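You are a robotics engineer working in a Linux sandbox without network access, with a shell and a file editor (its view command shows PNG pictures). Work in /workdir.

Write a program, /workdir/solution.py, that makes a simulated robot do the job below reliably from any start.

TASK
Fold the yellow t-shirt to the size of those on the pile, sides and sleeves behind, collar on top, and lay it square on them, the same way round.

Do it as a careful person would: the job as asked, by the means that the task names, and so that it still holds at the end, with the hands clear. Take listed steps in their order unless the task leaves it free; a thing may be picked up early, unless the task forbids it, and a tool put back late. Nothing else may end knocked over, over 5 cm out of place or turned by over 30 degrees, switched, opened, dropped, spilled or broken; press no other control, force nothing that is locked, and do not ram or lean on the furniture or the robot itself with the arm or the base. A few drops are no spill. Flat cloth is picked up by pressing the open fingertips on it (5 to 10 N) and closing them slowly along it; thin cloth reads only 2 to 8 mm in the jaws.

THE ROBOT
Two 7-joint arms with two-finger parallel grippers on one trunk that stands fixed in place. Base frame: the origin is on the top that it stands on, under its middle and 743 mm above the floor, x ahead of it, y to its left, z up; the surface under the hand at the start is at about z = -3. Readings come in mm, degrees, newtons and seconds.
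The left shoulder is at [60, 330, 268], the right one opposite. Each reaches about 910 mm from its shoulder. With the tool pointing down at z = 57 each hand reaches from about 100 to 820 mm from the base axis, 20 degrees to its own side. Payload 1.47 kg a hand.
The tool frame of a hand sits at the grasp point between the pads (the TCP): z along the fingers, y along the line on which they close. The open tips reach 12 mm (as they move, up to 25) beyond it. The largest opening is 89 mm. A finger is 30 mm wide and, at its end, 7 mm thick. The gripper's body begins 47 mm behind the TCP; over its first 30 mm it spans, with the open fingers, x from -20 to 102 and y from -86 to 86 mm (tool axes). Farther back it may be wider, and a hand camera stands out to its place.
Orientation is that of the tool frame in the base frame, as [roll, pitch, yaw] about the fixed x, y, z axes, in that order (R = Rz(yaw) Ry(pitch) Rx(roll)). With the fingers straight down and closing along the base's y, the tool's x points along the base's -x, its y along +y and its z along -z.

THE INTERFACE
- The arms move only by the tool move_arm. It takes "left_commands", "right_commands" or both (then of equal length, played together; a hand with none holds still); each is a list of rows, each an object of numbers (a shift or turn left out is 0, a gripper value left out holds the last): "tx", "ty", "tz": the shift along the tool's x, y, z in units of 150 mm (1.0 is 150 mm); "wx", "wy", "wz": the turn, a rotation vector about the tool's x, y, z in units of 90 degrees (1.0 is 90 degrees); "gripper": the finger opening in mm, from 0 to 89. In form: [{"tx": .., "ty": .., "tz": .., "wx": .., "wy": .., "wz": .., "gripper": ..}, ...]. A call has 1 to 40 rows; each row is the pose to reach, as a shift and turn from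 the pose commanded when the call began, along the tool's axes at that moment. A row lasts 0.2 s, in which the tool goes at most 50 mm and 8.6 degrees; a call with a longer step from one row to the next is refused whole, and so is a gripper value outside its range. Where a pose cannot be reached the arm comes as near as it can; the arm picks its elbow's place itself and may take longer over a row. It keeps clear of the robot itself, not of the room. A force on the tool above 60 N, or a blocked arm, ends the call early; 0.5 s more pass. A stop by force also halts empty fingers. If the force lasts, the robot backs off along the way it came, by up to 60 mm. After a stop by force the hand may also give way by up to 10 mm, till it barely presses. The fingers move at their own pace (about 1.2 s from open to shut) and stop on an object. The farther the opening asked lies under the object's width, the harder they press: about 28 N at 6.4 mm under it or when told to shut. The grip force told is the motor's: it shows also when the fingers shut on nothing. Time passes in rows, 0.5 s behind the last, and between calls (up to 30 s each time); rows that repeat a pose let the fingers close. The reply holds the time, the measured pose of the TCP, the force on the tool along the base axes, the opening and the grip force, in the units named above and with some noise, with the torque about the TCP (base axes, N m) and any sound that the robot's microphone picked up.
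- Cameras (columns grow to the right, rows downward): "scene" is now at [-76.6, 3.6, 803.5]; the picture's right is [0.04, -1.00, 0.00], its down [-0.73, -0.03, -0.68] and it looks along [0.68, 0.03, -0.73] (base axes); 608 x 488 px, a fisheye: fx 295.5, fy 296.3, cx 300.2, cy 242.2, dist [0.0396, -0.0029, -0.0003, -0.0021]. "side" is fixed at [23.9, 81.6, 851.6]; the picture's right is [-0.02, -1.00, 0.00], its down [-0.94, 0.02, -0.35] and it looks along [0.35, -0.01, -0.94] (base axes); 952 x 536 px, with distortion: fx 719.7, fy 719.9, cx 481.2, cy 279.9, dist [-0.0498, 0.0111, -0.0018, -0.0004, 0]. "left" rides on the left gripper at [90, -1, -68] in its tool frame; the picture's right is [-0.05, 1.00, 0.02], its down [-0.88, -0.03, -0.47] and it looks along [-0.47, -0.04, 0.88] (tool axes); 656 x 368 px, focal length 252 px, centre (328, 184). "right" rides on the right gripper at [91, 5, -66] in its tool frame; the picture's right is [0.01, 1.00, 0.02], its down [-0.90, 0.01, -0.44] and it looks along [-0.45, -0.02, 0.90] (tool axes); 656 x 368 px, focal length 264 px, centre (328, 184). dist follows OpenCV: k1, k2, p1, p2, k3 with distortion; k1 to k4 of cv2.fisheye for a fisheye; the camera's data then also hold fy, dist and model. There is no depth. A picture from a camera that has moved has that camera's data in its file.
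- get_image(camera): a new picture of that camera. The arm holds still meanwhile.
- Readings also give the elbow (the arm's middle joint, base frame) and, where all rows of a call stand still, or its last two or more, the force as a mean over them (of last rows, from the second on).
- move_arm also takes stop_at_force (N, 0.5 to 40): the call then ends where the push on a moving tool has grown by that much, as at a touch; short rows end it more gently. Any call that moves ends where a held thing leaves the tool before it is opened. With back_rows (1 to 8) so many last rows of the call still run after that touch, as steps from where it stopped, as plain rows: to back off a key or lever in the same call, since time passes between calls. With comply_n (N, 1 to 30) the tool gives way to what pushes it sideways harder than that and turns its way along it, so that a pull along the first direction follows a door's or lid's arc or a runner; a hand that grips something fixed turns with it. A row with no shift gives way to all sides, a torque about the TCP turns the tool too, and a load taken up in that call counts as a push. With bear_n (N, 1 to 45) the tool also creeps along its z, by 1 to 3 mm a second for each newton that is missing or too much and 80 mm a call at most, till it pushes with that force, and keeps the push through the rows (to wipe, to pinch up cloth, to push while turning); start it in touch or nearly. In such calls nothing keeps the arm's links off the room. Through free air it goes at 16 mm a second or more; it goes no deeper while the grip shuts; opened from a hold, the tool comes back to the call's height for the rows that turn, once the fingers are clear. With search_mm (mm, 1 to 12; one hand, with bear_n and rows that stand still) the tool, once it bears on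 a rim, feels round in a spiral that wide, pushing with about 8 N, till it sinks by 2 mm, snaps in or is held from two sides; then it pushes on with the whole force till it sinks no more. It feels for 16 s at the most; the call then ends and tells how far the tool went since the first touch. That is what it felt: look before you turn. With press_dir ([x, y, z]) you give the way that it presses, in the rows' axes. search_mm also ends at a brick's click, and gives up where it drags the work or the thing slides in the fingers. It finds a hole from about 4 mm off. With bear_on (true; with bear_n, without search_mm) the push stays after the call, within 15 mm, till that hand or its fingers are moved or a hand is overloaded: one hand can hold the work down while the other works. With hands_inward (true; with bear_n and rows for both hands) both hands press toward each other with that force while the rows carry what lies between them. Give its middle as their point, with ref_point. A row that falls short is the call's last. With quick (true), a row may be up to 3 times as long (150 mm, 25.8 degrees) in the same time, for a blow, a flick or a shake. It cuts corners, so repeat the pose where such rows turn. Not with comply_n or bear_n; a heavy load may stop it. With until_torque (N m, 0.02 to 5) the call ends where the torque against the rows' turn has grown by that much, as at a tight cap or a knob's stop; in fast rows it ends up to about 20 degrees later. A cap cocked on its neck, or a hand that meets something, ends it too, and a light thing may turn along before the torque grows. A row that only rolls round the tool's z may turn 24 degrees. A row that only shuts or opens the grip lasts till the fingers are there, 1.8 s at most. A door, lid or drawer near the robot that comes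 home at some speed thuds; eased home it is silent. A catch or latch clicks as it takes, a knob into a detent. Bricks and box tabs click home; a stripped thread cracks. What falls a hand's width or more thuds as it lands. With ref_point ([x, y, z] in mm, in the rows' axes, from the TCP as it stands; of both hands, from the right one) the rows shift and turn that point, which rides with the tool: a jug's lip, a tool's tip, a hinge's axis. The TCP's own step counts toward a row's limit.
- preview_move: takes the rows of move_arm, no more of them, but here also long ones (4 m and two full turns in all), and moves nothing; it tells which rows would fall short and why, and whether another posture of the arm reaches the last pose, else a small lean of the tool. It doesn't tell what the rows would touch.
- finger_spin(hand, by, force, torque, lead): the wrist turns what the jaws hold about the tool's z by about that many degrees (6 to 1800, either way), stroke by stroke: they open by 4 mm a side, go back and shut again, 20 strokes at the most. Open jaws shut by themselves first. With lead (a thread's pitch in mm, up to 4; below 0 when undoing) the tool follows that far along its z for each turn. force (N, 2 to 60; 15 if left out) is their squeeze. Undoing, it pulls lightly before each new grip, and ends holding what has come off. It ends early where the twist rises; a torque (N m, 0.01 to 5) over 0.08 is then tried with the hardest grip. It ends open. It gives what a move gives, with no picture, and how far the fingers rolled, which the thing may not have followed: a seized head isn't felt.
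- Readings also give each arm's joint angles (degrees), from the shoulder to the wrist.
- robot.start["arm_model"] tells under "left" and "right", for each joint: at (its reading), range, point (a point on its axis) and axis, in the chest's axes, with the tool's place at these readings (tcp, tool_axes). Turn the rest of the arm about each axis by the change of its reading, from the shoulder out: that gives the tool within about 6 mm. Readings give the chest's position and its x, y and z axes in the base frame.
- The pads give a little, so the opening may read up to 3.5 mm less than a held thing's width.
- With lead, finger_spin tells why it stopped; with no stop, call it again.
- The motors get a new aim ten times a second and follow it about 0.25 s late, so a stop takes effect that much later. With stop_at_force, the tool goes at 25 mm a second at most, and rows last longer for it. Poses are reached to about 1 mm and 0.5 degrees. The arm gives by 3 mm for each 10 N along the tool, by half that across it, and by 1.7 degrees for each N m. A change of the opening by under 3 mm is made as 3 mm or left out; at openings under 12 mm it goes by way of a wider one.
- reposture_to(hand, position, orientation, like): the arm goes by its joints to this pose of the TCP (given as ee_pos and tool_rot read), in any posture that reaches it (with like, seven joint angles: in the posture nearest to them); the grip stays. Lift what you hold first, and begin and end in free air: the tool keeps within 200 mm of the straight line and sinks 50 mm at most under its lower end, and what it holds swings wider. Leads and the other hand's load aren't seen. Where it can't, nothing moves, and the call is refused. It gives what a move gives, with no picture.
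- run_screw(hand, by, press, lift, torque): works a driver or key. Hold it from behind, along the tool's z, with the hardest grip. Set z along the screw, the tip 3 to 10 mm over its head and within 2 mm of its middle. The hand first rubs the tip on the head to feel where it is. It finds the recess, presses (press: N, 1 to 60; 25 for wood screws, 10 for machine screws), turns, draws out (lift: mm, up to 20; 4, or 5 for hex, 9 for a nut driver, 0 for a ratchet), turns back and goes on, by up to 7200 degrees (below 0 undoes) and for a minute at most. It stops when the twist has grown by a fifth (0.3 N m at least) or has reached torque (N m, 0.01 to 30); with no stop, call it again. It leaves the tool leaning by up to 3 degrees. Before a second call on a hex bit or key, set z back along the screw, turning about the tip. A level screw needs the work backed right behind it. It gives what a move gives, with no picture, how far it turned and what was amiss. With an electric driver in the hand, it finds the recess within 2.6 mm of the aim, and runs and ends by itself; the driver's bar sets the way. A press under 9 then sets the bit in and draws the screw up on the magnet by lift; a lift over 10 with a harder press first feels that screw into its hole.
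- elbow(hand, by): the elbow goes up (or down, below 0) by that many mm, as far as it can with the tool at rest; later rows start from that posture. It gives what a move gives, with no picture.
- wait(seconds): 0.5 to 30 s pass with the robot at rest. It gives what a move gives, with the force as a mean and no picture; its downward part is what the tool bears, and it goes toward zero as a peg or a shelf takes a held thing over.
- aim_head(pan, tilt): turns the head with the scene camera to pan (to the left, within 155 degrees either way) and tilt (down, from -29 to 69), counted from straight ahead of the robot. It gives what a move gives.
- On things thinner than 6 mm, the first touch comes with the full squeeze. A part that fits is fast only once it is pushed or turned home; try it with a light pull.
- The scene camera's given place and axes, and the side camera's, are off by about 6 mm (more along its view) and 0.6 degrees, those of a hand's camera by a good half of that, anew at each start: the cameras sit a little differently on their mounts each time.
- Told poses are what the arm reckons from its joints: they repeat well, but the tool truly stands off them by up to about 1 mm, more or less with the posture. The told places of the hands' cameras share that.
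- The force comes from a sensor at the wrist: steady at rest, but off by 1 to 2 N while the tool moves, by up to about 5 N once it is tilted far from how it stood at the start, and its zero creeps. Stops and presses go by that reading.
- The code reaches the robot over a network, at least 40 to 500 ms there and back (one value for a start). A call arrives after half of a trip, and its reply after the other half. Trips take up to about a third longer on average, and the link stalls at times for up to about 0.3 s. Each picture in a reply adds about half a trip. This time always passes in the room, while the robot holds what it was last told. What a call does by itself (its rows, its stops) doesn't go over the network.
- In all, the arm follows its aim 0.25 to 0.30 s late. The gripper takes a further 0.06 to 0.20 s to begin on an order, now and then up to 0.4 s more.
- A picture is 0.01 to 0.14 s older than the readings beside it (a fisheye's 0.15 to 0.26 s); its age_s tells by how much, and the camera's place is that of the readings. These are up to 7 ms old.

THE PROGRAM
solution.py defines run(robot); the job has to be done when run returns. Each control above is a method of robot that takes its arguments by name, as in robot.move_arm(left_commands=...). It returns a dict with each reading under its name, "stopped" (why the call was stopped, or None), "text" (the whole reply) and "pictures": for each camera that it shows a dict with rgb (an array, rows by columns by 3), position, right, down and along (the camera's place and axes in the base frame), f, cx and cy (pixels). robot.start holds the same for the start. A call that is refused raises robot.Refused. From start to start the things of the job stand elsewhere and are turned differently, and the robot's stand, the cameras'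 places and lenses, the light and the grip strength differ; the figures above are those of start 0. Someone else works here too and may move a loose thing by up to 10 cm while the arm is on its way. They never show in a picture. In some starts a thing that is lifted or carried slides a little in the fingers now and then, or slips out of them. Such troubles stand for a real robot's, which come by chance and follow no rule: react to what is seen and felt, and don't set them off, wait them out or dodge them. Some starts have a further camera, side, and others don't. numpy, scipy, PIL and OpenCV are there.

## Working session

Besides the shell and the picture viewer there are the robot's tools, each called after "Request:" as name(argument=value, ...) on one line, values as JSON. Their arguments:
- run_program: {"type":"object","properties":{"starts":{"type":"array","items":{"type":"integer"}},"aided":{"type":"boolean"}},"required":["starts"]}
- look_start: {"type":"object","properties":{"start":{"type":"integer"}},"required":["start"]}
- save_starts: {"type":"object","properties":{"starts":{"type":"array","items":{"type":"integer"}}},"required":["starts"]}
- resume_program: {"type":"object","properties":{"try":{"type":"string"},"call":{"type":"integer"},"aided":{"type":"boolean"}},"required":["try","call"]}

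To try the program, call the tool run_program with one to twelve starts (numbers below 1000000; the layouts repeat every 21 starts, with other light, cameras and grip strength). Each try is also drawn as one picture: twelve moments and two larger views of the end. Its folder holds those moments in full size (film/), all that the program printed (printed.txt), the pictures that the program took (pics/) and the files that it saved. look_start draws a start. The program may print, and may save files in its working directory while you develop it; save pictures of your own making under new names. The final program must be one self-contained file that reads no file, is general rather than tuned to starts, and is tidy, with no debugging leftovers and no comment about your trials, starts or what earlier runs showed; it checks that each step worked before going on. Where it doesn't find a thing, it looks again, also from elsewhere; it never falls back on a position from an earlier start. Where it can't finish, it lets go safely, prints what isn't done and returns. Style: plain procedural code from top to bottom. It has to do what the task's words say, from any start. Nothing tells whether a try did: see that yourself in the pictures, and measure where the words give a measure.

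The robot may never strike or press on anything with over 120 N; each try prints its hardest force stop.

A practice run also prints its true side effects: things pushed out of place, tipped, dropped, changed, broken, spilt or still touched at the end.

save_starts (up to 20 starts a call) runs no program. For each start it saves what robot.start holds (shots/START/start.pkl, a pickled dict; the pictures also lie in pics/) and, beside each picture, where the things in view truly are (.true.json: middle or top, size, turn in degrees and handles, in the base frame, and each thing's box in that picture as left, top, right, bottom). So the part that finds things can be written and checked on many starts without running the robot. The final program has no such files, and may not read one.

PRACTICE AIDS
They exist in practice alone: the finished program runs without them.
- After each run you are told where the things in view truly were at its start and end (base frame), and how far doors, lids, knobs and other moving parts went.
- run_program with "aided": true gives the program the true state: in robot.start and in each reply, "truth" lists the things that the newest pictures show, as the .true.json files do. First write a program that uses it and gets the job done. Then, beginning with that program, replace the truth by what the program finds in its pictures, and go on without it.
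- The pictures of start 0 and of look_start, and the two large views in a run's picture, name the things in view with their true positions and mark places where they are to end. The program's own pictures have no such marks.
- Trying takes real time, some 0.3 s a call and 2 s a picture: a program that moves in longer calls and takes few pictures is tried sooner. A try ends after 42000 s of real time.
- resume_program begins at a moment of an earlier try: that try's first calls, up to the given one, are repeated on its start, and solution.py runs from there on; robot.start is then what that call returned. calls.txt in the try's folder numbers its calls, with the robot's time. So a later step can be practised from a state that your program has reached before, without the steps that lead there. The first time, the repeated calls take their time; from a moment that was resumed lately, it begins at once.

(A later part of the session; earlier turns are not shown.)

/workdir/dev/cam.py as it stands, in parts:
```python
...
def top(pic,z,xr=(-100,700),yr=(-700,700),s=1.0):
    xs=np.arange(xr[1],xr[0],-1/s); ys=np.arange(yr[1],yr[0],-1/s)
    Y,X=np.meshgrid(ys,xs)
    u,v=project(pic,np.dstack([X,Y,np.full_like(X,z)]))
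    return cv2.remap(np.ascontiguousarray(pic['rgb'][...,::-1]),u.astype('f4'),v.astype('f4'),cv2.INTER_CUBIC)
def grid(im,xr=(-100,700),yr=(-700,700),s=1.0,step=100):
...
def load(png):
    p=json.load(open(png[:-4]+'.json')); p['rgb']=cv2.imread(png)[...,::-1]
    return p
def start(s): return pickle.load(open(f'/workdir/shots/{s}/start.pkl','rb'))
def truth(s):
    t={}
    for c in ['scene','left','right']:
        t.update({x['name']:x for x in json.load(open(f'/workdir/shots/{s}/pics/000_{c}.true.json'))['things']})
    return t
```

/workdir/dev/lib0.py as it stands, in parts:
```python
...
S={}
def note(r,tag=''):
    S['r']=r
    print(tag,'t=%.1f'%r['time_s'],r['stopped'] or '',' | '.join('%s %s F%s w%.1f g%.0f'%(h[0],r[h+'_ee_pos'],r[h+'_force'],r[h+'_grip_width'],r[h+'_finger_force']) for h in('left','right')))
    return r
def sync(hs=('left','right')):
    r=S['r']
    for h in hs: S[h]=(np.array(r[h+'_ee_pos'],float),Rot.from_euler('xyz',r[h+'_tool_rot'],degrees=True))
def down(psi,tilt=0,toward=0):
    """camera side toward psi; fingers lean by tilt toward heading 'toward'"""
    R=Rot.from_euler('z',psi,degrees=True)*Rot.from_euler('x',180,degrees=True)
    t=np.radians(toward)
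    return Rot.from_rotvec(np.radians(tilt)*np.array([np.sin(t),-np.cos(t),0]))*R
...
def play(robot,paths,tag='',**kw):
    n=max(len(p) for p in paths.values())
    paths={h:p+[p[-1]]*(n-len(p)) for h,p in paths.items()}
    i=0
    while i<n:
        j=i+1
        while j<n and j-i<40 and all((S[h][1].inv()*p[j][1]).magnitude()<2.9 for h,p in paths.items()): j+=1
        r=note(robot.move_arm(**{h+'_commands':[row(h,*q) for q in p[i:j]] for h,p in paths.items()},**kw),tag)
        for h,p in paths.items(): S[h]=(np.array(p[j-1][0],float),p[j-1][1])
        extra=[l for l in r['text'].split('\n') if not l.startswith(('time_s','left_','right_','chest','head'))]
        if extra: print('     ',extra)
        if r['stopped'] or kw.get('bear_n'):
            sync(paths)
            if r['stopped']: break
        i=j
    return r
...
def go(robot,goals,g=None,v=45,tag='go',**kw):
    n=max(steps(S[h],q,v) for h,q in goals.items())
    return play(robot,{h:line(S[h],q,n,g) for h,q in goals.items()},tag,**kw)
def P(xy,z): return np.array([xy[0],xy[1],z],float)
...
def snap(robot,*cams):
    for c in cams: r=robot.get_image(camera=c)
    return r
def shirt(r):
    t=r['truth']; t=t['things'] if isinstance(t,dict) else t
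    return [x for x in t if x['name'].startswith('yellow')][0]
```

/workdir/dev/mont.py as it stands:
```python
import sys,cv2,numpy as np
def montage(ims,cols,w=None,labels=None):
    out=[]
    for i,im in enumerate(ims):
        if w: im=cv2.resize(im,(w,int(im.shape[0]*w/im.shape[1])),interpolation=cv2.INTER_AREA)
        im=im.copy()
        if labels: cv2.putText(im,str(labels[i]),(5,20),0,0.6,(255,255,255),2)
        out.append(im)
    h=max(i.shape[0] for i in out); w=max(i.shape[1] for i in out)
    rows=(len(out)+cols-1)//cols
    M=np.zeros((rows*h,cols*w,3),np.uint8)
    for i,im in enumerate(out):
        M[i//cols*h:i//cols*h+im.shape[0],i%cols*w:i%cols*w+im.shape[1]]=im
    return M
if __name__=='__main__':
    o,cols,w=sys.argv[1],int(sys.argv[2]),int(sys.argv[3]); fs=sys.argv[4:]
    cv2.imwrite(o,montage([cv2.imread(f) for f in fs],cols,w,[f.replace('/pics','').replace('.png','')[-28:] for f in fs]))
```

View /workdir/dev/m1.png

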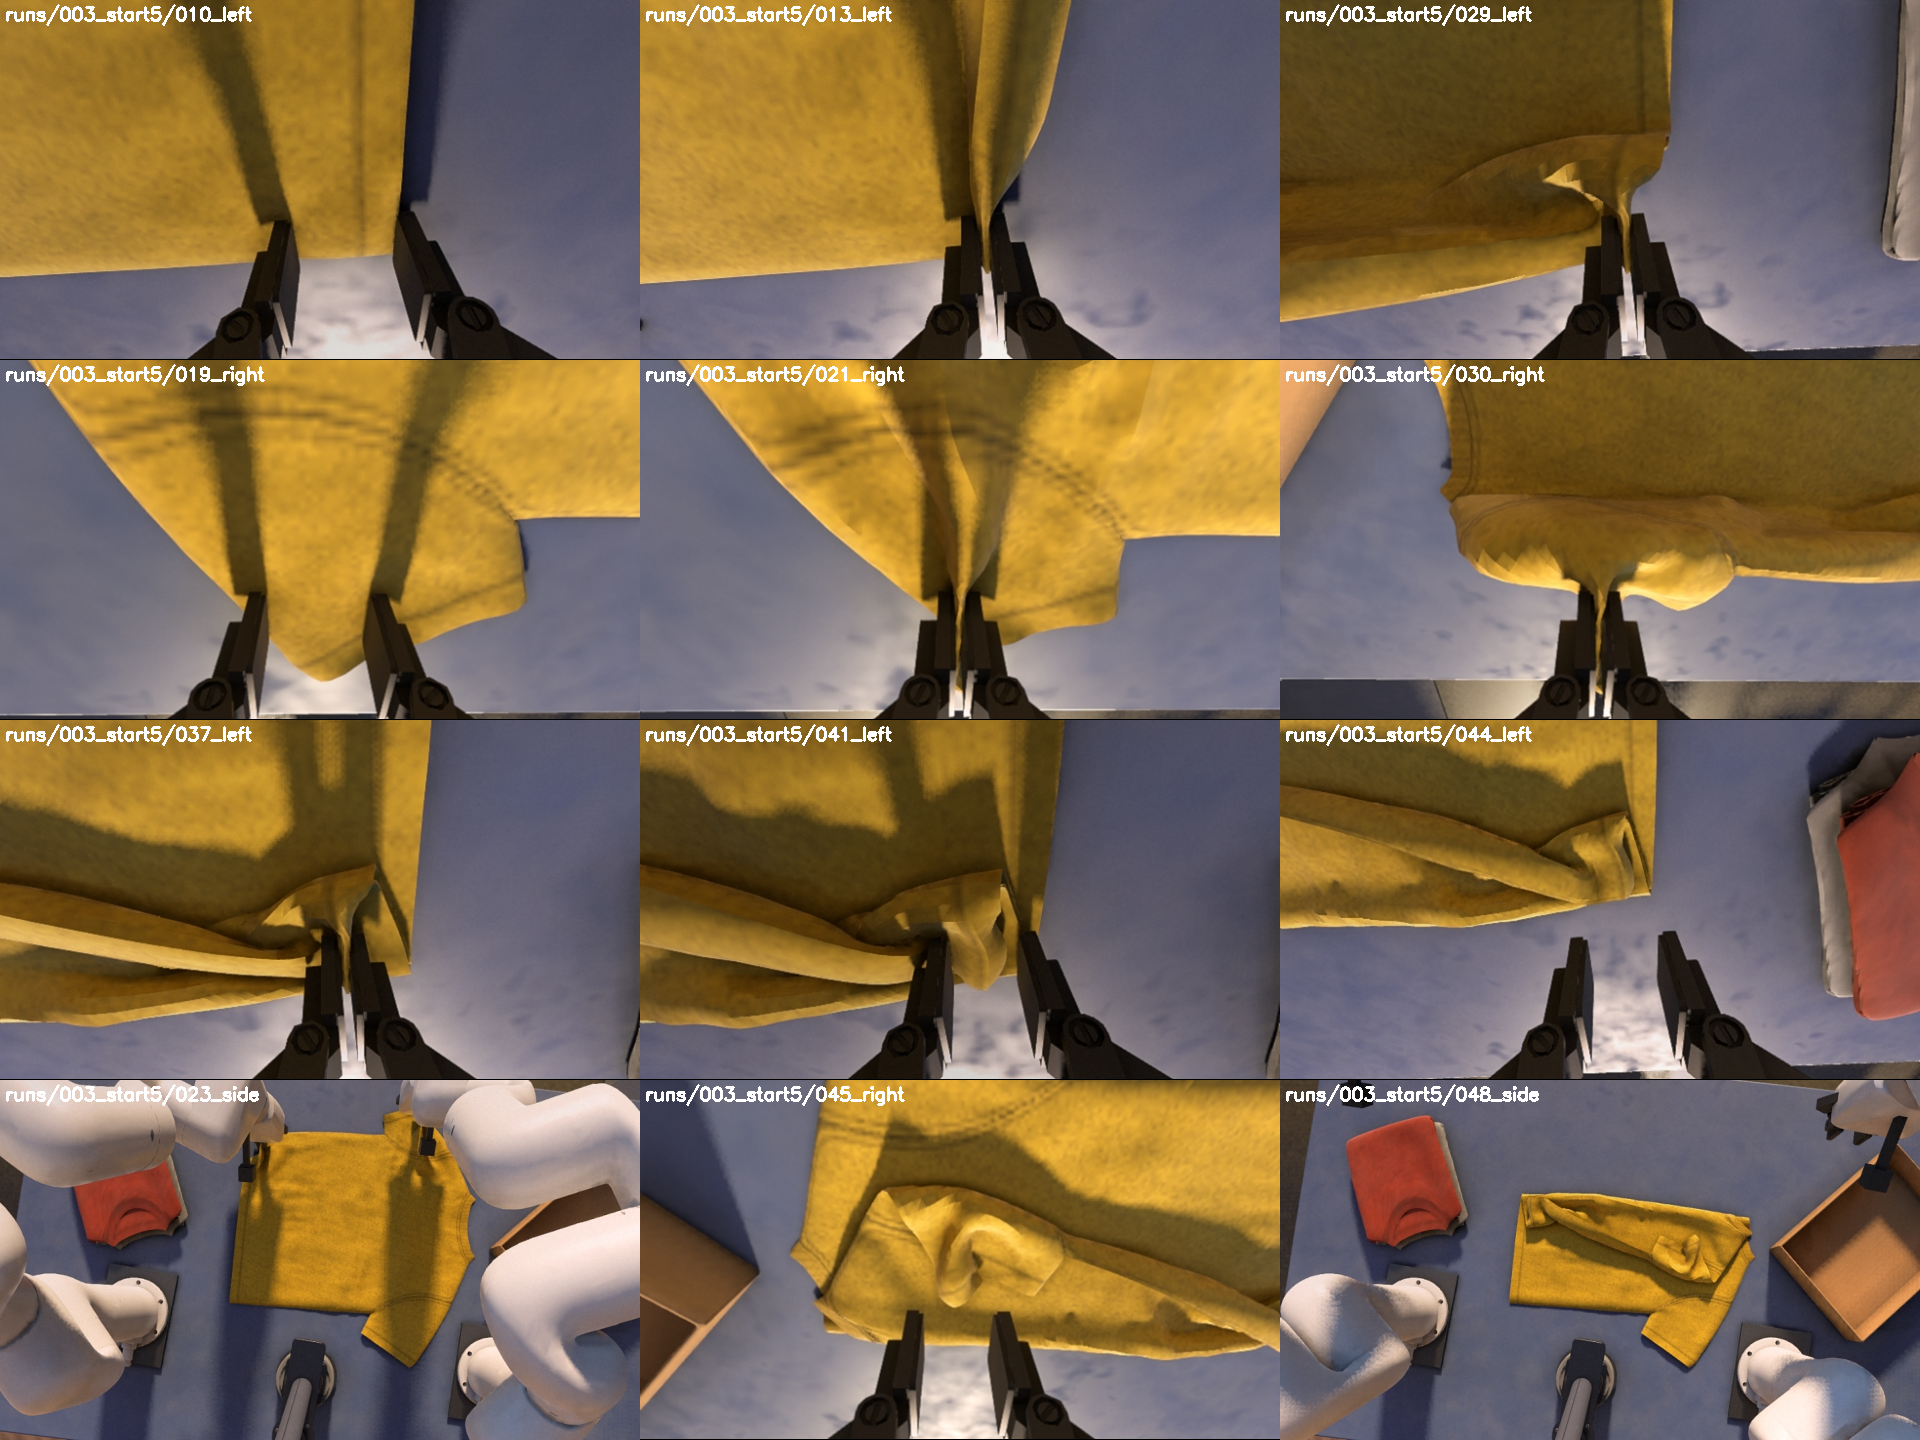

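```bash
cd /workdir; python3 - <<'E'
s=open('dev/lib0.py').read()
s=s.replace("""    print(tag,'t=%.1f'%r['time_s'],r['stopped'] or '',' | '.join('%s %s F%s w%.1f g%.0f'%(h[0],r[h+'_ee_pos'],r[h+'_force'],r[h+'_grip_width'],r[h+'_finger_force']) for h in('left','right')))""",
"""    print(tag,'t=%.1f(%d)'%(r['time_s'],time.time()-T0),(r['stopped'] or '')[:110],' | '.join('%s %d %d %.1f F%.0f %.0f %.1f w%.1f'%(h[0],*r[h+'_ee_pos'],*r[h+'_force'],r[h+'_grip_width']) for h in('left','right')))""")
s=s.replace("S={}","S={}; T0=time.time(); H=('left','right')")
s=s.replace("('time_s','left_','right_','chest','head')","('time_s','left_','right_','chest','head','left joints','right joints','stopped')")
s+='''
def brief(r):
    t=shirt(r); print('   shirt',t['centre'],np.array(t['own_corners']).astype(int).tolist(),t['neck'],'top',t['top_z'])
def U(a): return np.array([np.cos(np.radians(a)),np.sin(np.radians(a)),0])
def frame(x,lean):
    """tool with x axis x, z as near to the direction lean as can be"""
    x=x/np.linalg.norm(x); z=lean-x*(x@lean); z/=np.linalg.norm(z)
    return Rot.from_matrix(np.column_stack([x,np.cross(z,x),z]))
Z=np.array([0,0,1.])
'''
import sys; sys.path.insert(0,'dev')
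from cam import *
s+='IDS=%r\n'%{tuple(start(i)['left_ee_pos']):i for i in range(40)}
open('dev/lib0.py','w').write(s)
E
cat > dev/e2.py <<'E'
def run(robot):
    note(robot.start); sync()
    sid=IDS[tuple(robot.start['left_ee_pos'])]
    # bite, sleeve mode, tilt
    L,mode,tilt={5:(30,'tip',50),6:(20,'cuff',50),11:(30,'mid',50),19:(20,'tip',25)}[sid]
    t=shirt(robot.start); brief(robot.start)
    c=np.array(t['own_corners']); z0=t['centre'][2]-2; c[:,2]=z0
    o=(c[0]+c[1])/2; v=(c[1]-c[0])/np.linalg.norm(c[1]-c[0]); u=np.cross(v,Z)
    robot.aim_head(pan=0,tilt=62)
    W=L+10
    cuff=(91*u+56*v)/np.hypot(91,56); nc=np.cross(Z,cuff)
    edge={'left':(o+u*20+v*166,v),'right':{'tip':(o+u*336+v*256,v),'cuff':(o+u*340+v*261-cuff*22,nc),'mid':(o+u*340+v*261-cuff*50,nc)}[mode]}
    X={'left':np.cross(edge['left'][1],Z),'right':-np.cross(edge['right'][1],Z)}
    G={h:e-n*(L-W/2) for h,(e,n) in edge.items()}
    go(robot,{h:(G[h]+Z*70,frame(X[h],-Z)) for h in H},g=W)
    go(robot,{h:(G[h]+Z*30,frame(X[h],-Z)) for h in H},v=20)
    play(robot,{h:[(*S[h],None)]*5 for h in H},'bear',bear_n=7)
    play(robot,{h:[(*S[h],g) for g in list(range(W-7,12,-7))+[0]] for h in H},'shut',bear_n=7)
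    brief(snap(robot,'left','right'))
    def arc(h,a0,a1,n):
        d=edge[h][0]-edge[h][1]*L-o; uu,vv=d@u,d@v
        out=[]
        for t in np.radians(np.linspace(a0,a1,n+1)[1:]):
            r=vv-90-6*t/np.pi
            tip=o+u*uu+v*(90+r*np.cos(t))+Z*(3+r*np.sin(t)*.9+12*t/np.pi)
            k=np.radians(tilt)*np.clip((t-np.radians(50))/np.radians(110),0,1)
            R=frame(Rot.from_rotvec(u*t).apply(X[h]),-Z*np.cos(k)+v*np.sin(k))
            out.append((tip-R.apply([0,0,24]),R,None))
        return out
    for a0,a1 in((0,90),(90,180)):
        play(robot,{h:arc(h,a0,a1,12) for h in H},'arc')
        brief(snap(robot,'left','right'))
    play(robot,{h:[(S[h][0]+Z*5,S[h][1],18)]*3 for h in H},'open')
    snap(robot,'left','right')
    go(robot,{h:(S[h][0]-v*35+Z*10,S[h][1]) for h in H},v=10)
    go(robot,{h:(S[h][0]+Z*70,frame(X[h],-Z)) for h in H},v=25)
    go(robot,{'left':(P((420,300),280),down(270)),'right':(P((420,-300),280),down(90))})
    brief(snap(robot,'side'))
E
cat dev/lib0.py dev/e2.py > solution.py
```

```text
(no output)
```

Request:
run_program(starts=[5,6,11,19], aided=true)

```text
start 5: the program ran to its end; ended at 32 s after 20 calls; force stops 0; side effects: none; picture: runs/004_start5/film.png
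truly, at the start (base frame, mm): yellow t-shirt middle [276.0, -64.0, -5.0], its own corners (two of the hem, then the upper outer ends) [[93.0, 155.0, -5.0], [425.0, 180.0, -5.0], [536.0, -159.0, -4.0], [33.0, -196.0, -4.0]], the middle of its top edge [291.0, -266.0, -5.0], 100% lying open; shallow box middle [321.0, -473.0, 23.0], turned 50.0 degrees; folded red t-shirt middle [292.0, 389.0, 24.0], turned 116.0 degrees; folded grey t-shirt middle [284.0, 381.0, 3.0], turned 114.0 degrees
truly, at the end (base frame, mm): yellow t-shirt middle [262.0, -63.0, -2.0], its own corners (two of the hem, then the upper outer ends) [[112.0, 157.0, -5.0], [306.0, 171.0, 7.0], [307.0, -179.0, 21.0], [53.0, -195.0, -4.0]], the middle of its top edge [312.0, -262.0, -5.0], 77% lying open; folded red t-shirt middle [292.0, 389.0, 24.0], turned 116.0 degrees; folded grey t-shirt middle [284.0, 381.0, 3.0], turned 114.0 degrees; shallow box middle [321.0, -473.0, 23.0], turned 50.0 degrees
 t=0.0(0)  l 438 147 290.9 F0 0 0.0 w88.8 | r 385 -255 304.4 F0 0 0.0 w88.8
   shirt [276.0, -64.0, -5.0] [[93, 155, -5], [425, 180, -5], [536, -159, -4], [33, -196, -4]] [291.0, -266.0, -5.0] top 2.0
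go t=4.7(2)  l 415 159 63.3 F-0 0 0.0 w40.3 | r 529 -148 63.3 F-0 0 -0.2 w39.6
go t=6.6(11)  l 415 159 23.2 F-0 0 -0.1 w40.3 | r 529 -147 23.3 F0 -0 -0.1 w39.6
bear t=8.3(28)  l 416 159 18.8 F-1 2 7.1 w40.9 | r 531 -147 18.8 F-1 -0 7.3 w39.9
shut t=16.0(104)  l 417 158 20.0 F-0 0 5.9 w2.6 | r 531 -147 19.5 F-2 0 7.6 w3.3
   shirt [296.0, -61.0, -5.0] [[113, 158, -5], [417, 176, -4], [533, -158, -2], [53, -195, -3]] [312.0, -263.0, -5.0] top 8.0
arc t=19.8(143)  l 340 154 60.1 F-0 0 -0.2 w2.3 | r 365 -161 140.8 F0 0 -0.1 w2.3
   shirt [277.0, -62.0, 8.0] [[112, 157, -5], [348, 173, 37], [373, -171, 120], [53, -195, -3]] [313.0, -262.0, -5.0] top 129.0
arc t=22.1(164)  l 309 152 50.7 F-1 0 -0.2 w2.3 | r 283 -167 117.2 F0 0 -0.1 w2.3
      ["right hand out of reach, approached as far as the arm can: row 5 (row 5: the arm would meet the robot's body; short by 6.0 mm and 1.0 degrees)"]
   shirt [264.0, -63.0, 5.0] [[112, 157, -5], [323, 171, 32], [296, -177, 100], [53, -195, -4]] [312.0, -262.0, -5.0] top 107.0
open t=24.8(185)  l 310 152 54.9 F-1 0 -0.3 w17.5 | r 284 -168 121.9 F0 0 -0.2 w18.5
go t=27.0(196)  l 279 150 73.7 F-1 0 -0.2 w17.5 | r 253 -170 141.2 F0 0 -0.2 w18.5
go t=29.2(197)  l 297 151 142.0 F-0 0 -0.4 w17.5 | r 273 -168 208.6 F0 -0 0.1 w18.5
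go t=31.3(198)  l 499 306 262.7 F-0 0 -0.2 w17.5 | r 540 -290 314.8 F0 -0 -0.2 w18.5
   shirt [262.0, -63.0, -2.0] [[112, 157, -5], [306, 171, 7], [307, -179, 21], [53, -195, -4]] [312.0, -262.0, -5.0] top 33.0

start 6: the program ran to its end; ended at 29 s after 20 calls; force stops 0; side effects: none; picture: runs/004_start6/film.png
truly, at the start (base frame, mm): yellow t-shirt middle [289.0, -36.0, 0.0], its own corners (two of the hem, then the upper outer ends) [[133.0, 202.0, 0.0], [465.0, 188.0, 0.0], [536.0, -161.0, 1.0], [32.0, -140.0, 1.0]], the middle of its top edge [281.0, -239.0, 0.0], 100% lying open; folded red t-shirt middle [289.0, 369.0, 29.0], turned 83.0 degrees; folded grey t-shirt middle [279.0, 372.0, 8.0], turned 81.0 degrees; shallow box middle [324.0, -490.0, 28.0], turned 98.0 degrees
truly, at the end (base frame, mm): yellow t-shirt middle [264.0, -30.0, 2.0], its own corners (two of the hem, then the upper outer ends) [[146.0, 205.0, 0.0], [334.0, 196.0, 10.0], [212.0, -131.0, 11.0], [46.0, -138.0, 0.0]], the middle of its top edge [293.0, -234.0, 0.0], 76% lying open; folded red t-shirt middle [289.0, 369.0, 29.0], turned 83.0 degrees; folded grey t-shirt middle [279.0, 372.0, 8.0], turned 81.0 degrees; shallow box middle [324.0, -490.0, 28.0], turned 98.0 degrees
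 t=0.0(0)  l 429 173 307.3 F0 0 0.0 w88.8 | r 351 -172 330.7 F0 0 0.0 w88.8
   shirt [289.0, -36.0, 0.0] [[133, 202, 0], [465, 188, 0], [536, -161, 1], [32, -140, 1]] [281.0, -239.0, 0.0] top 6.0
go t=4.5(2)  l 459 167 67.6 F0 0 0.2 w30.0 | r 530 -139 67.6 F0 0 -0.3 w30.0
go t=5.5(7)  l 459 168 28.3 F0 0 0.3 w30.0 | r 530 -139 28.3 F0 0 0.3 w30.0
bear t=7.2(25)  l 460 168 25.0 F-1 1 7.3 w30.5 | r 531 -138 24.5 F-1 -1 7.4 w30.5
shut t=13.8(95)  l 459 167 24.9 F-1 1 6.9 w3.5 | r 531 -138 24.6 F-1 -0 6.1 w3.5
   shirt [301.0, -33.0, 0.0] [[146, 205, 0], [461, 187, 3], [536, -154, -1], [44, -138, 0]] [293.0, -235.0, 0.0] top 21.0
arc t=17.2(131)  l 379 172 74.0 F0 0 0.3 w1.6 | r 365 -128 148.9 F0 0 -0.2 w1.9
   shirt [284.0, -33.0, 13.0] [[146, 205, 0], [388, 192, 51], [369, -155, 132], [44, -138, 0]] [294.0, -234.0, 0.0] top 141.0
arc t=20.7(173)  l 319 174 25.4 F0 0 0.5 w1.6 | r 222 -126 27.7 F-0 0 0.8 w1.6
   shirt [264.0, -31.0, 3.0] [[146, 205, 0], [339, 194, 9], [228, -150, 4], [46, -138, 0]] [293.0, -234.0, 0.0] top 23.0
open t=22.3(189)  l 318 175 29.9 F1 0 0.1 w17.6 | r 223 -126 32.4 F-0 0 0.2 w17.6
go t=24.1(202)  l 284 175 40.6 F0 0 0.2 w17.6 | r 188 -124 43.2 F0 -0 0.1 w17.6
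go t=26.7(206)  l 284 175 110.4 F0 0 0.3 w17.6 | r 188 -124 113.2 F-0 -0 0.1 w17.6
go t=29.0(208)  l 419 299 277.7 F0 0 0.2 w17.6 | r 420 -300 278.0 F-0 0 0.2 w17.6
   shirt [264.0, -30.0, 2.0] [[146, 205, 0], [334, 196, 10], [212, -131, 11], [46, -138, 0]] [293.0, -234.0, 0.0] top 19.0

start 11: the program ran to its end; ended at 27 s after 20 calls; force stops 0; side effects: none; picture: runs/004_start11/film.png
truly, at the start (base frame, mm): yellow t-shirt middle [296.0, -49.0, -2.0], its own corners (two of the hem, then the upper outer ends) [[112.0, 169.0, -2.0], [444.0, 195.0, -2.0], [557.0, -144.0, -1.0], [54.0, -183.0, -1.0]], the middle of its top edge [312.0, -251.0, -2.0], 100% lying open; folded red t-shirt middle [364.0, 346.0, 27.0], turned 110.0 degrees; folded grey t-shirt middle [356.0, 334.0, 6.0], turned 107.0 degrees; shallow box middle [273.0, -520.0, 26.0], turned 101.0 degrees
truly, at the end (base frame, mm): yellow t-shirt middle [274.0, -47.0, 1.0], its own corners (two of the hem, then the upper outer ends) [[129.0, 174.0, -2.0], [310.0, 183.0, 13.0], [237.0, -157.0, 13.0], [71.0, -179.0, 0.0]], the middle of its top edge [330.0, -244.0, -2.0], 77% lying open; folded red t-shirt middle [364.0, 346.0, 27.0], turned 110.0 degrees; folded grey t-shirt middle [356.0, 334.0, 6.0], turned 107.0 degrees; shallow box middle [273.0, -520.0, 26.0], turned 101.0 degrees
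 t=0.0(0)  l 428 175 233.5 F0 0 0.0 w88.8 | r 466 -230 281.6 F0 0 0.0 w88.8
   shirt [296.0, -49.0, -2.0] [[112, 169, -2], [444, 195, -2], [557, -144, -1], [54, -183, -1]] [312.0, -251.0, -2.0] top 4.0
go t=4.2(2)  l 435 174 66.1 F-0 -0 0.2 w39.2 | r 527 -101 66.0 F-0 -0 -0.1 w40.4
go t=5.3(6)  l 435 174 25.6 F-0 -0 0.0 w39.2 | r 527 -101 25.2 F0 0 0.0 w40.4
bear t=6.9(23)  l 435 174 22.3 F-1 1 5.8 w40.0 | r 527 -101 22.0 F-0 -0 7.5 w40.8
shut t=11.0(74)  l 436 174 23.1 F-2 1 7.6 w2.4 | r 527 -100 23.1 F-1 -1 7.7 w4.4
   shirt [312.0, -43.0, -1.0] [[130, 175, -2], [434, 193, 3], [561, -122, -3], [71, -179, 0]] [330.0, -243.0, -2.0] top 16.0
arc t=14.3(110)  l 360 168 63.3 F0 -0 -0.2 w2.4 | r 381 -112 124.3 F0 -0 0.3 w4.0
   shirt [294.0, -46.0, 12.0] [[129, 175, -2], [365, 188, 45], [404, -150, 133], [71, -179, 0]] [330.0, -244.0, -2.0] top 133.0
arc t=17.9(148)  l 309 164 23.5 F0 -0 -0.4 w2.4 | r 262 -124 23.9 F0 0 1.6 w4.0
   shirt [275.0, -47.0, 1.0] [[129, 174, -2], [323, 185, 12], [256, -162, 19], [71, -179, 0]] [330.0, -244.0, -2.0] top 25.0
open t=19.9(167)  l 309 164 28.6 F0 0 -0.7 w17.6 | r 263 -124 28.6 F1 -0 -0.1 w18.0
go t=21.7(180)  l 274 162 37.7 F0 0 -0.7 w17.6 | r 227 -127 38.9 F1 -0 0.2 w18.0
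go t=25.1(190)  l 274 161 108.2 F-0 0 -0.3 w17.6 | r 228 -126 109.3 F0 0 0.0 w18.0
go t=27.2(191)  l 418 299 277.9 F-0 0 0.1 w17.6 | r 418 -299 277.2 F0 -0 0.3 w18.0
   shirt [274.0, -47.0, 1.0] [[129, 174, -2], [310, 183, 13], [237, -157, 13], [71, -179, 0]] [330.0, -244.0, -2.0] top 20.0

start 19: the program ran to its end; ended at 26 s after 20 calls; force stops 0; side effects: none; picture: runs/004_start19/film.png
truly, at the start (base frame, mm): yellow t-shirt middle [280.0, -68.0, -1.0], its own corners (two of the hem, then the upper outer ends) [[84.0, 139.0, -2.0], [414.0, 184.0, -1.0], [545.0, -148.0, 0.0], [45.0, -215.0, 0.0]], the middle of its top edge [307.0, -269.0, -2.0], 100% lying open; shallow box middle [330.0, -453.0, 27.0], turned 41.0 degrees; folded red t-shirt middle [416.0, 399.0, 28.0], turned 115.0 degrees; folded grey t-shirt middle [409.0, 392.0, 7.0], turned 112.0 degrees
truly, at the end (base frame, mm): yellow t-shirt middle [270.0, -68.0, 2.0], its own corners (two of the hem, then the upper outer ends) [[97.0, 142.0, -2.0], [306.0, 170.0, 9.0], [394.0, -171.0, 25.0], [59.0, -213.0, 1.0]], the middle of its top edge [322.0, -264.0, -2.0], 82% lying open; folded red t-shirt middle [416.0, 399.0, 28.0], turned 115.0 degrees; folded grey t-shirt middle [409.0, 392.0, 7.0], turned 112.0 degrees; shallow box middle [330.0, -453.0, 27.0], turned 41.0 degrees
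 t=0.0(0)  l 374 113 335.5 F0 0 0.0 w88.7 | r 450 -286 269.7 F0 0 0.0 w88.7
   shirt [280.0, -68.0, -1.0] [[84, 139, -2], [414, 184, -1], [545, -148, 0], [45, -215, 0]] [307.0, -269.0, -2.0] top 6.0
go t=4.6(2)  l 411 163 67.0 F-0 -0 0.3 w29.4 | r 542 -137 66.7 F0 0 0.0 w29.4
go t=5.6(5)  l 410 163 27.1 F0 -0 0.1 w29.4 | r 543 -138 27.5 F0 0 0.4 w29.4
bear t=7.2(23)  l 411 163 23.6 F-1 2 7.2 w30.1 | r 544 -137 23.5 F-1 -0 7.4 w30.1
shut t=13.7(97)  l 411 162 23.6 F-0 0 5.6 w3.7 | r 544 -137 23.4 F-1 0 6.7 w1.6
   shirt [294.0, -65.0, -1.0] [[98, 142, -1], [410, 182, 1], [549, -146, -3], [59, -212, 1]] [321.0, -265.0, -2.0] top 7.0
arc t=16.9(124)  l 336 154 73.9 F0 -0 -0.2 w1.6 | r 378 -159 156.4 F0 -0 0.2 w1.6
   shirt [277.0, -66.0, 12.0] [[97, 142, -2], [338, 174, 50], [387, -167, 131], [59, -213, 1]] [322.0, -264.0, -2.0] top 138.0
arc t=19.4(146) stopped in row 5 (right hand): the arm was blocked (upper arm on something outside); the commanded pose is now l 315 150 70.9 F0 0 0.1 w1.6 | r 339 -167 148.2 F0 0 0.0 w1.6
      ['the right upper arm leant on something, up to 78 N', 'hardest press of base, trunk or arm so far: 76 N', 'stops so far: 1']
   shirt [270.0, -67.0, 11.0] [[97, 142, -2], [319, 171, 48], [350, -175, 123], [59, -213, 1]] [322.0, -264.0, -2.0] top 131.0
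open t=20.9(156)  l 315 151 75.5 F-0 0 -0.4 w17.7 | r 339 -167 153.2 F0 -0 0.1 w17.7
      ['hardest press of base, trunk or arm so far: 76 N', 'stops so far: 1']
go t=22.3(159) stopped in row 3 (right hand): the arm was blocked (upper arm on something outside); the commanded pose is now l 303 150 79.8 F-0 0 0.3 w17.7 | r 326 -170 153.4 F0 0 0.3 w17.7
      ['the right upper arm leant on something, up to 74 N', 'hardest press of base, trunk or arm so far: 76 N', 'stops so far: 2']
go t=23.5(160)  l 302 149 149.5 F0 0 -0.1 w17.7 | r 326 -169 224.0 F0 0 0.3 w17.7
      ['the right upper arm leant on something, up to 56 N', 'hardest press of base, trunk or arm so far: 76 N', 'stops so far: 2']
go t=25.5(161)  l 419 300 280.4 F0 0 0.0 w17.7 | r 419 -300 279.8 F0 0 0.4 w17.7
      ['hardest press of base, trunk or arm so far: 76 N', 'stops so far: 2']
   shirt [270.0, -68.0, 2.0] [[97, 142, -2], [306, 170, 9], [394, -171, 25], [59, -213, 1]] [322.0, -264.0, -2.0] top 30.0
```

```bash
cd /workdir; cat > dev/view.py <<'E'
import sys,glob,cv2,numpy as np
sys.path.insert(0,'/workdir/dev')
from cam import *; from mont import montage
# usage: view.py cols width run1 [run2..] ; env CAMS, PICK
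import os
cols,w=int(sys.argv[1]),int(sys.argv[2]); ims=[];lab=[]
cams=os.environ.get('CAMS','left,right,side').split(',')
box=eval(os.environ.get('BOX','(20,560),(-330,560)'))
for r in sys.argv[3:]:
    fs=[f for f in sorted(glob.glob(f'/workdir/runs/{r}/pics/*.png')) if not os.path.basename(f).startswith('000') and f.split('_')[-1][:-4] in cams]
    if 'PICK' in os.environ:
        p=eval('np.s_['+os.environ['PICK']+']'); fs=fs[p] if isinstance(p,slice) else [fs[i] for i in np.atleast_1d(p) if i<len(fs)]
    for f in fs:
        p=load(f)
        if f.endswith(('side.png','scene.png')) and not os.environ.get('RAW'):
            s=w/(box[1][1]-box[1][0]); im=grid(top(p,float(os.environ.get('ZZ',0)),*box,s),*box,s)
        else: im=p['rgb'][...,::-1]
        ims.append(im); lab.append(r.replace('_start','/')+' '+os.path.basename(f)[:-4])
cv2.imwrite('/workdir/dev/m1.png',montage(ims,cols,w,lab))
E
BOX="(30,430),(-340,370)" python3 dev/view.py 4 480 004_start6 004_start11; cp dev/m1.png dev/m2.png; python3 dev/mont.py dev/m1.png 3 608 runs/004_start19/film/0[789]* runs/004_start5/film/0[789]*
```

```text
(no output)
```

View /workdir/dev/m2.png

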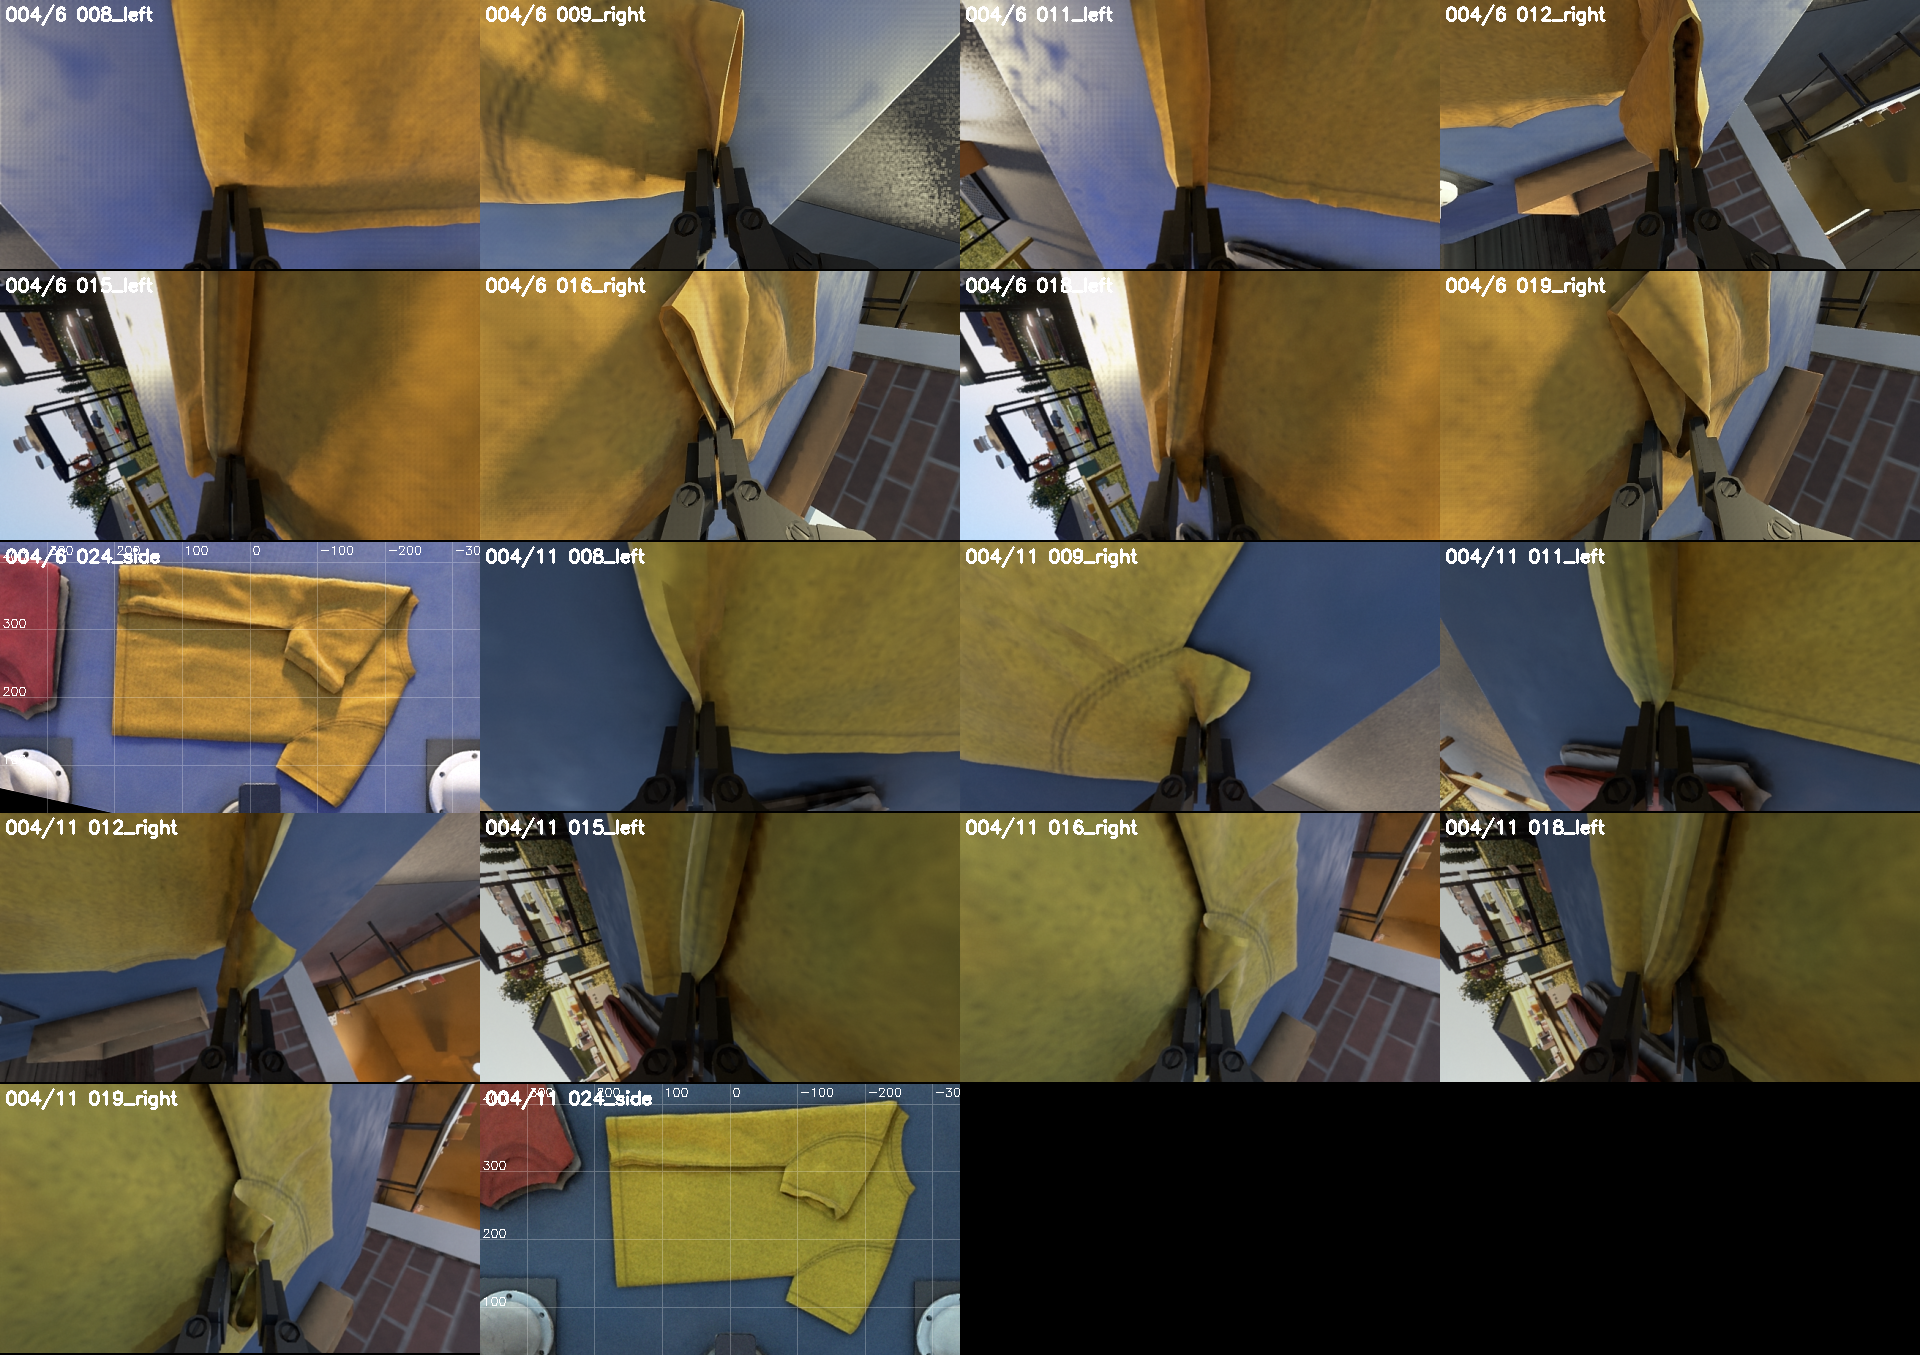

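View /workdir/dev/m1.png

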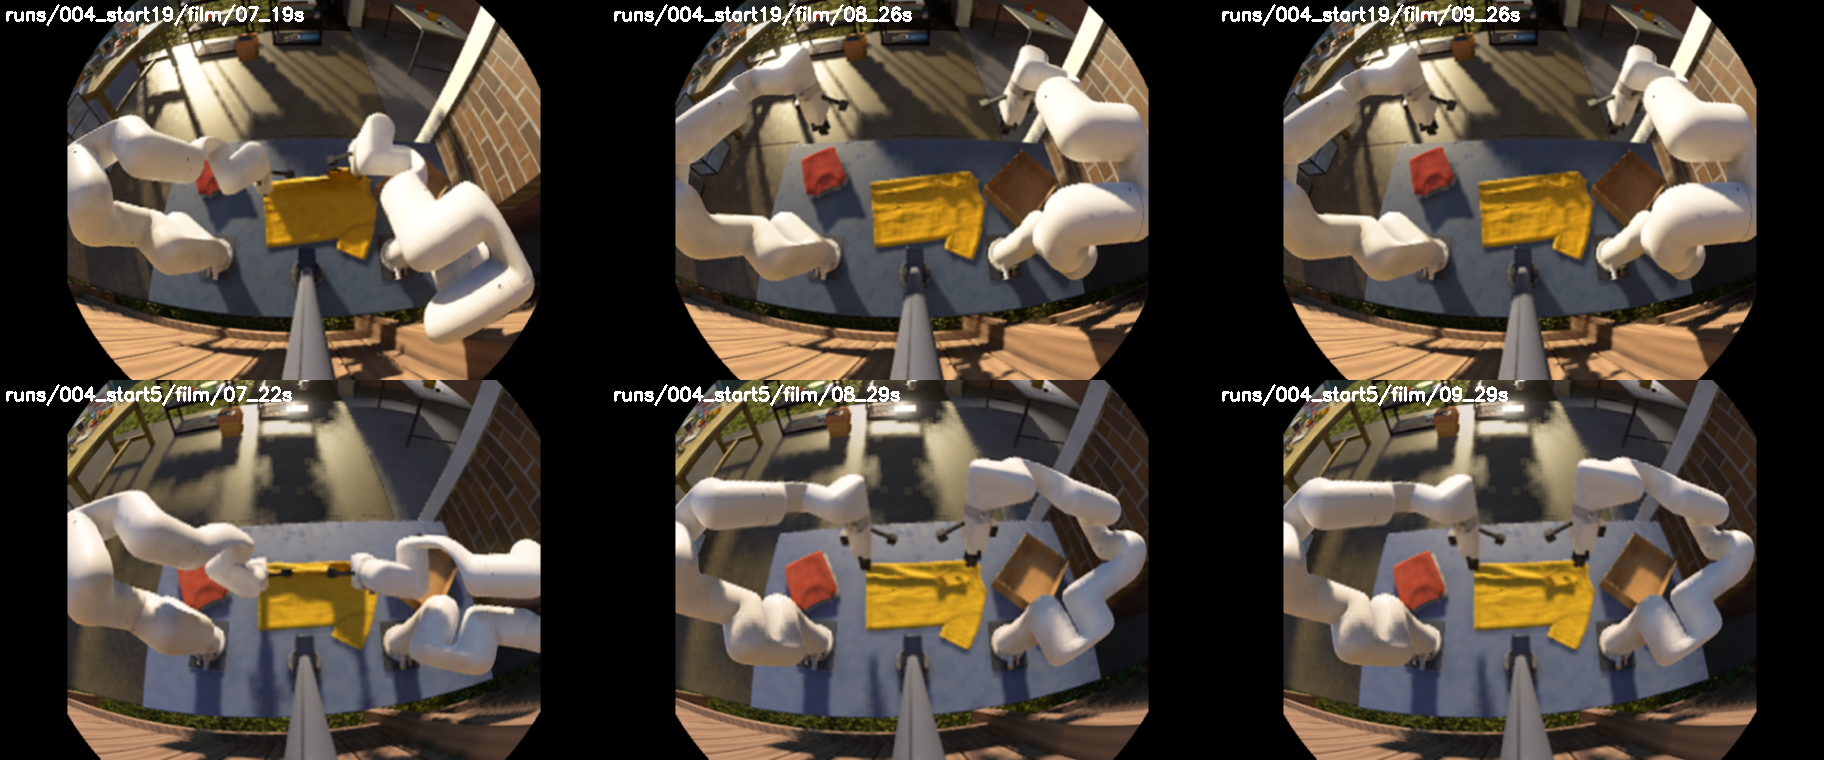

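```bash
cd /workdir/dev; cat > kin.py <<'E'
import numpy as np
from scipy.spatial.transform import Rotation as Rot
from scipy.optimize import least_squares
def fk(m,q,chest=np.array([0,0,268.])):
    R=np.eye(3); t=chest.copy(); pts=[]
    for p,a,at,qi in zip(m['point'],m['axis'],m['at'],q):
        p=np.array(p); pts.append(R@p+t)
        Q=Rot.from_rotvec(np.radians(qi-at)*np.array(a)).as_matrix()
        t=t+R@(p-Q@p); R=R@Q
    return R@np.array(m['tcp'])+t, Rot.from_matrix(R@np.array(m['tool_axes']).T), pts
E
python3 -c "
from cam import *; from mont import montage; from kin import *
ims=[]
for s in range(21):
    d=start(s); z=truth(s)['yellow t-shirt']['centre'][2]-2
    b=((-350,750),(-900,800))
    ims.append(grid(top(d['pictures']['scene'],z,*b,.28),*b,.28,200))
cv2.imwrite('m1.png',montage(ims,4,None,list(range(21))))
m=start(0)['arm_model']
for s in range(1,8):
  d=start(s)
  for h in('left','right'):
    p,R,pts=fk(m[h],d[h+'_joint angles']); print(h,d[h+'_joint angles'],(p-d[h+'_ee_pos']).round(1),pts[3].round(),d[h+'_elbow'])
"
```

```text
left [44.9, -14.5, -6.9, 122.2, -1.8, 72.1, -141.3] [ 0.2 -0.3  0.6] [ 48. 351. 565.] [48.0, 350.9, 564.9]
right [61.5, -30.2, -24.5, 126.7, -12.2, 81.4, -138.1] [0.1 0.3 0. ] [  29. -434.  545.] [28.1, -433.9, 544.9]
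left [72.0, -29.1, -44.6, 130.2, -21.0, 72.5, -142.2] [-0.1  0.2  0.1] [ 61. 446. 542.] [61.0, 446.2, 542.1]
right [53.7, -19.2, -16.0, 121.1, -5.3, 77.5, -140.2] [-0.1  0.5  0.4] [  43. -378.  561.] [43.0, -377.9, 561.0]
left [71.3, -29.4, -43.0, 127.8, -20.3, 75.5, -142.6] [-0.2 -0.3  0. ] [ 59. 446. 542.] [58.1, 445.9, 542.1]
right [102.7, -25.4, -67.5, 112.1, -23.8, 79.2, -138.0] [-0.4  0.1 -0.3] [ 131. -424.  541.] [131.0, -424.1, 541.0]
left [57.7, -27.1, -21.1, 125.1, -9.5, 80.5, -139.7] [ 0.2 -0.5 -0.2] [ 28. 416. 551.] [28.0, 416.0, 551.1]
right [66.6, -17.0, -38.5, 125.1, -11.2, 68.6, -146.5] [ 0.1 -0.4  0.3] [  72. -386.  560.] [71.8, -385.0, 560.0]
left [47.7, -12.0, -19.9, 118.5, -4.2, 72.9, -150.6] [-0.3 -0.6 -0.1] [ 65. 351. 565.] [65.0, 352.0, 564.9]
right [62.6, -37.8, -37.0, 130.0, -21.9, 82.5, -145.1] [-0.4 -0.4 -0.3] [  21. -475.  525.] [20.9, -475.0, 525.1]
left [73.3, -21.7, -42.5, 119.2, -14.8, 77.5, -143.8] [ 0.3  0.4 -0.1] [ 73. 409. 555.] [73.0, 409.0, 555.1]
right [61.2, -32.4, -24.4, 126.6, -12.9, 83.6, -138.2] [-0.  -0.2  0.4] [  23. -443.  541.] [22.9, -442.0, 540.8]
left [46.9, -11.5, -20.0, 124.4, -4.3, 66.4, -151.1] [ 0.2 -0.1 -0.2] [ 66. 350. 565.] [66.0, 349.8, 565.0]
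right [66.7, -16.4, -38.2, 124.3, -10.8, 69.2, -146.5] [-0.4  0.3 -0.3] [  73. -383.  561.] [72.9, -383.1, 561.0]
```

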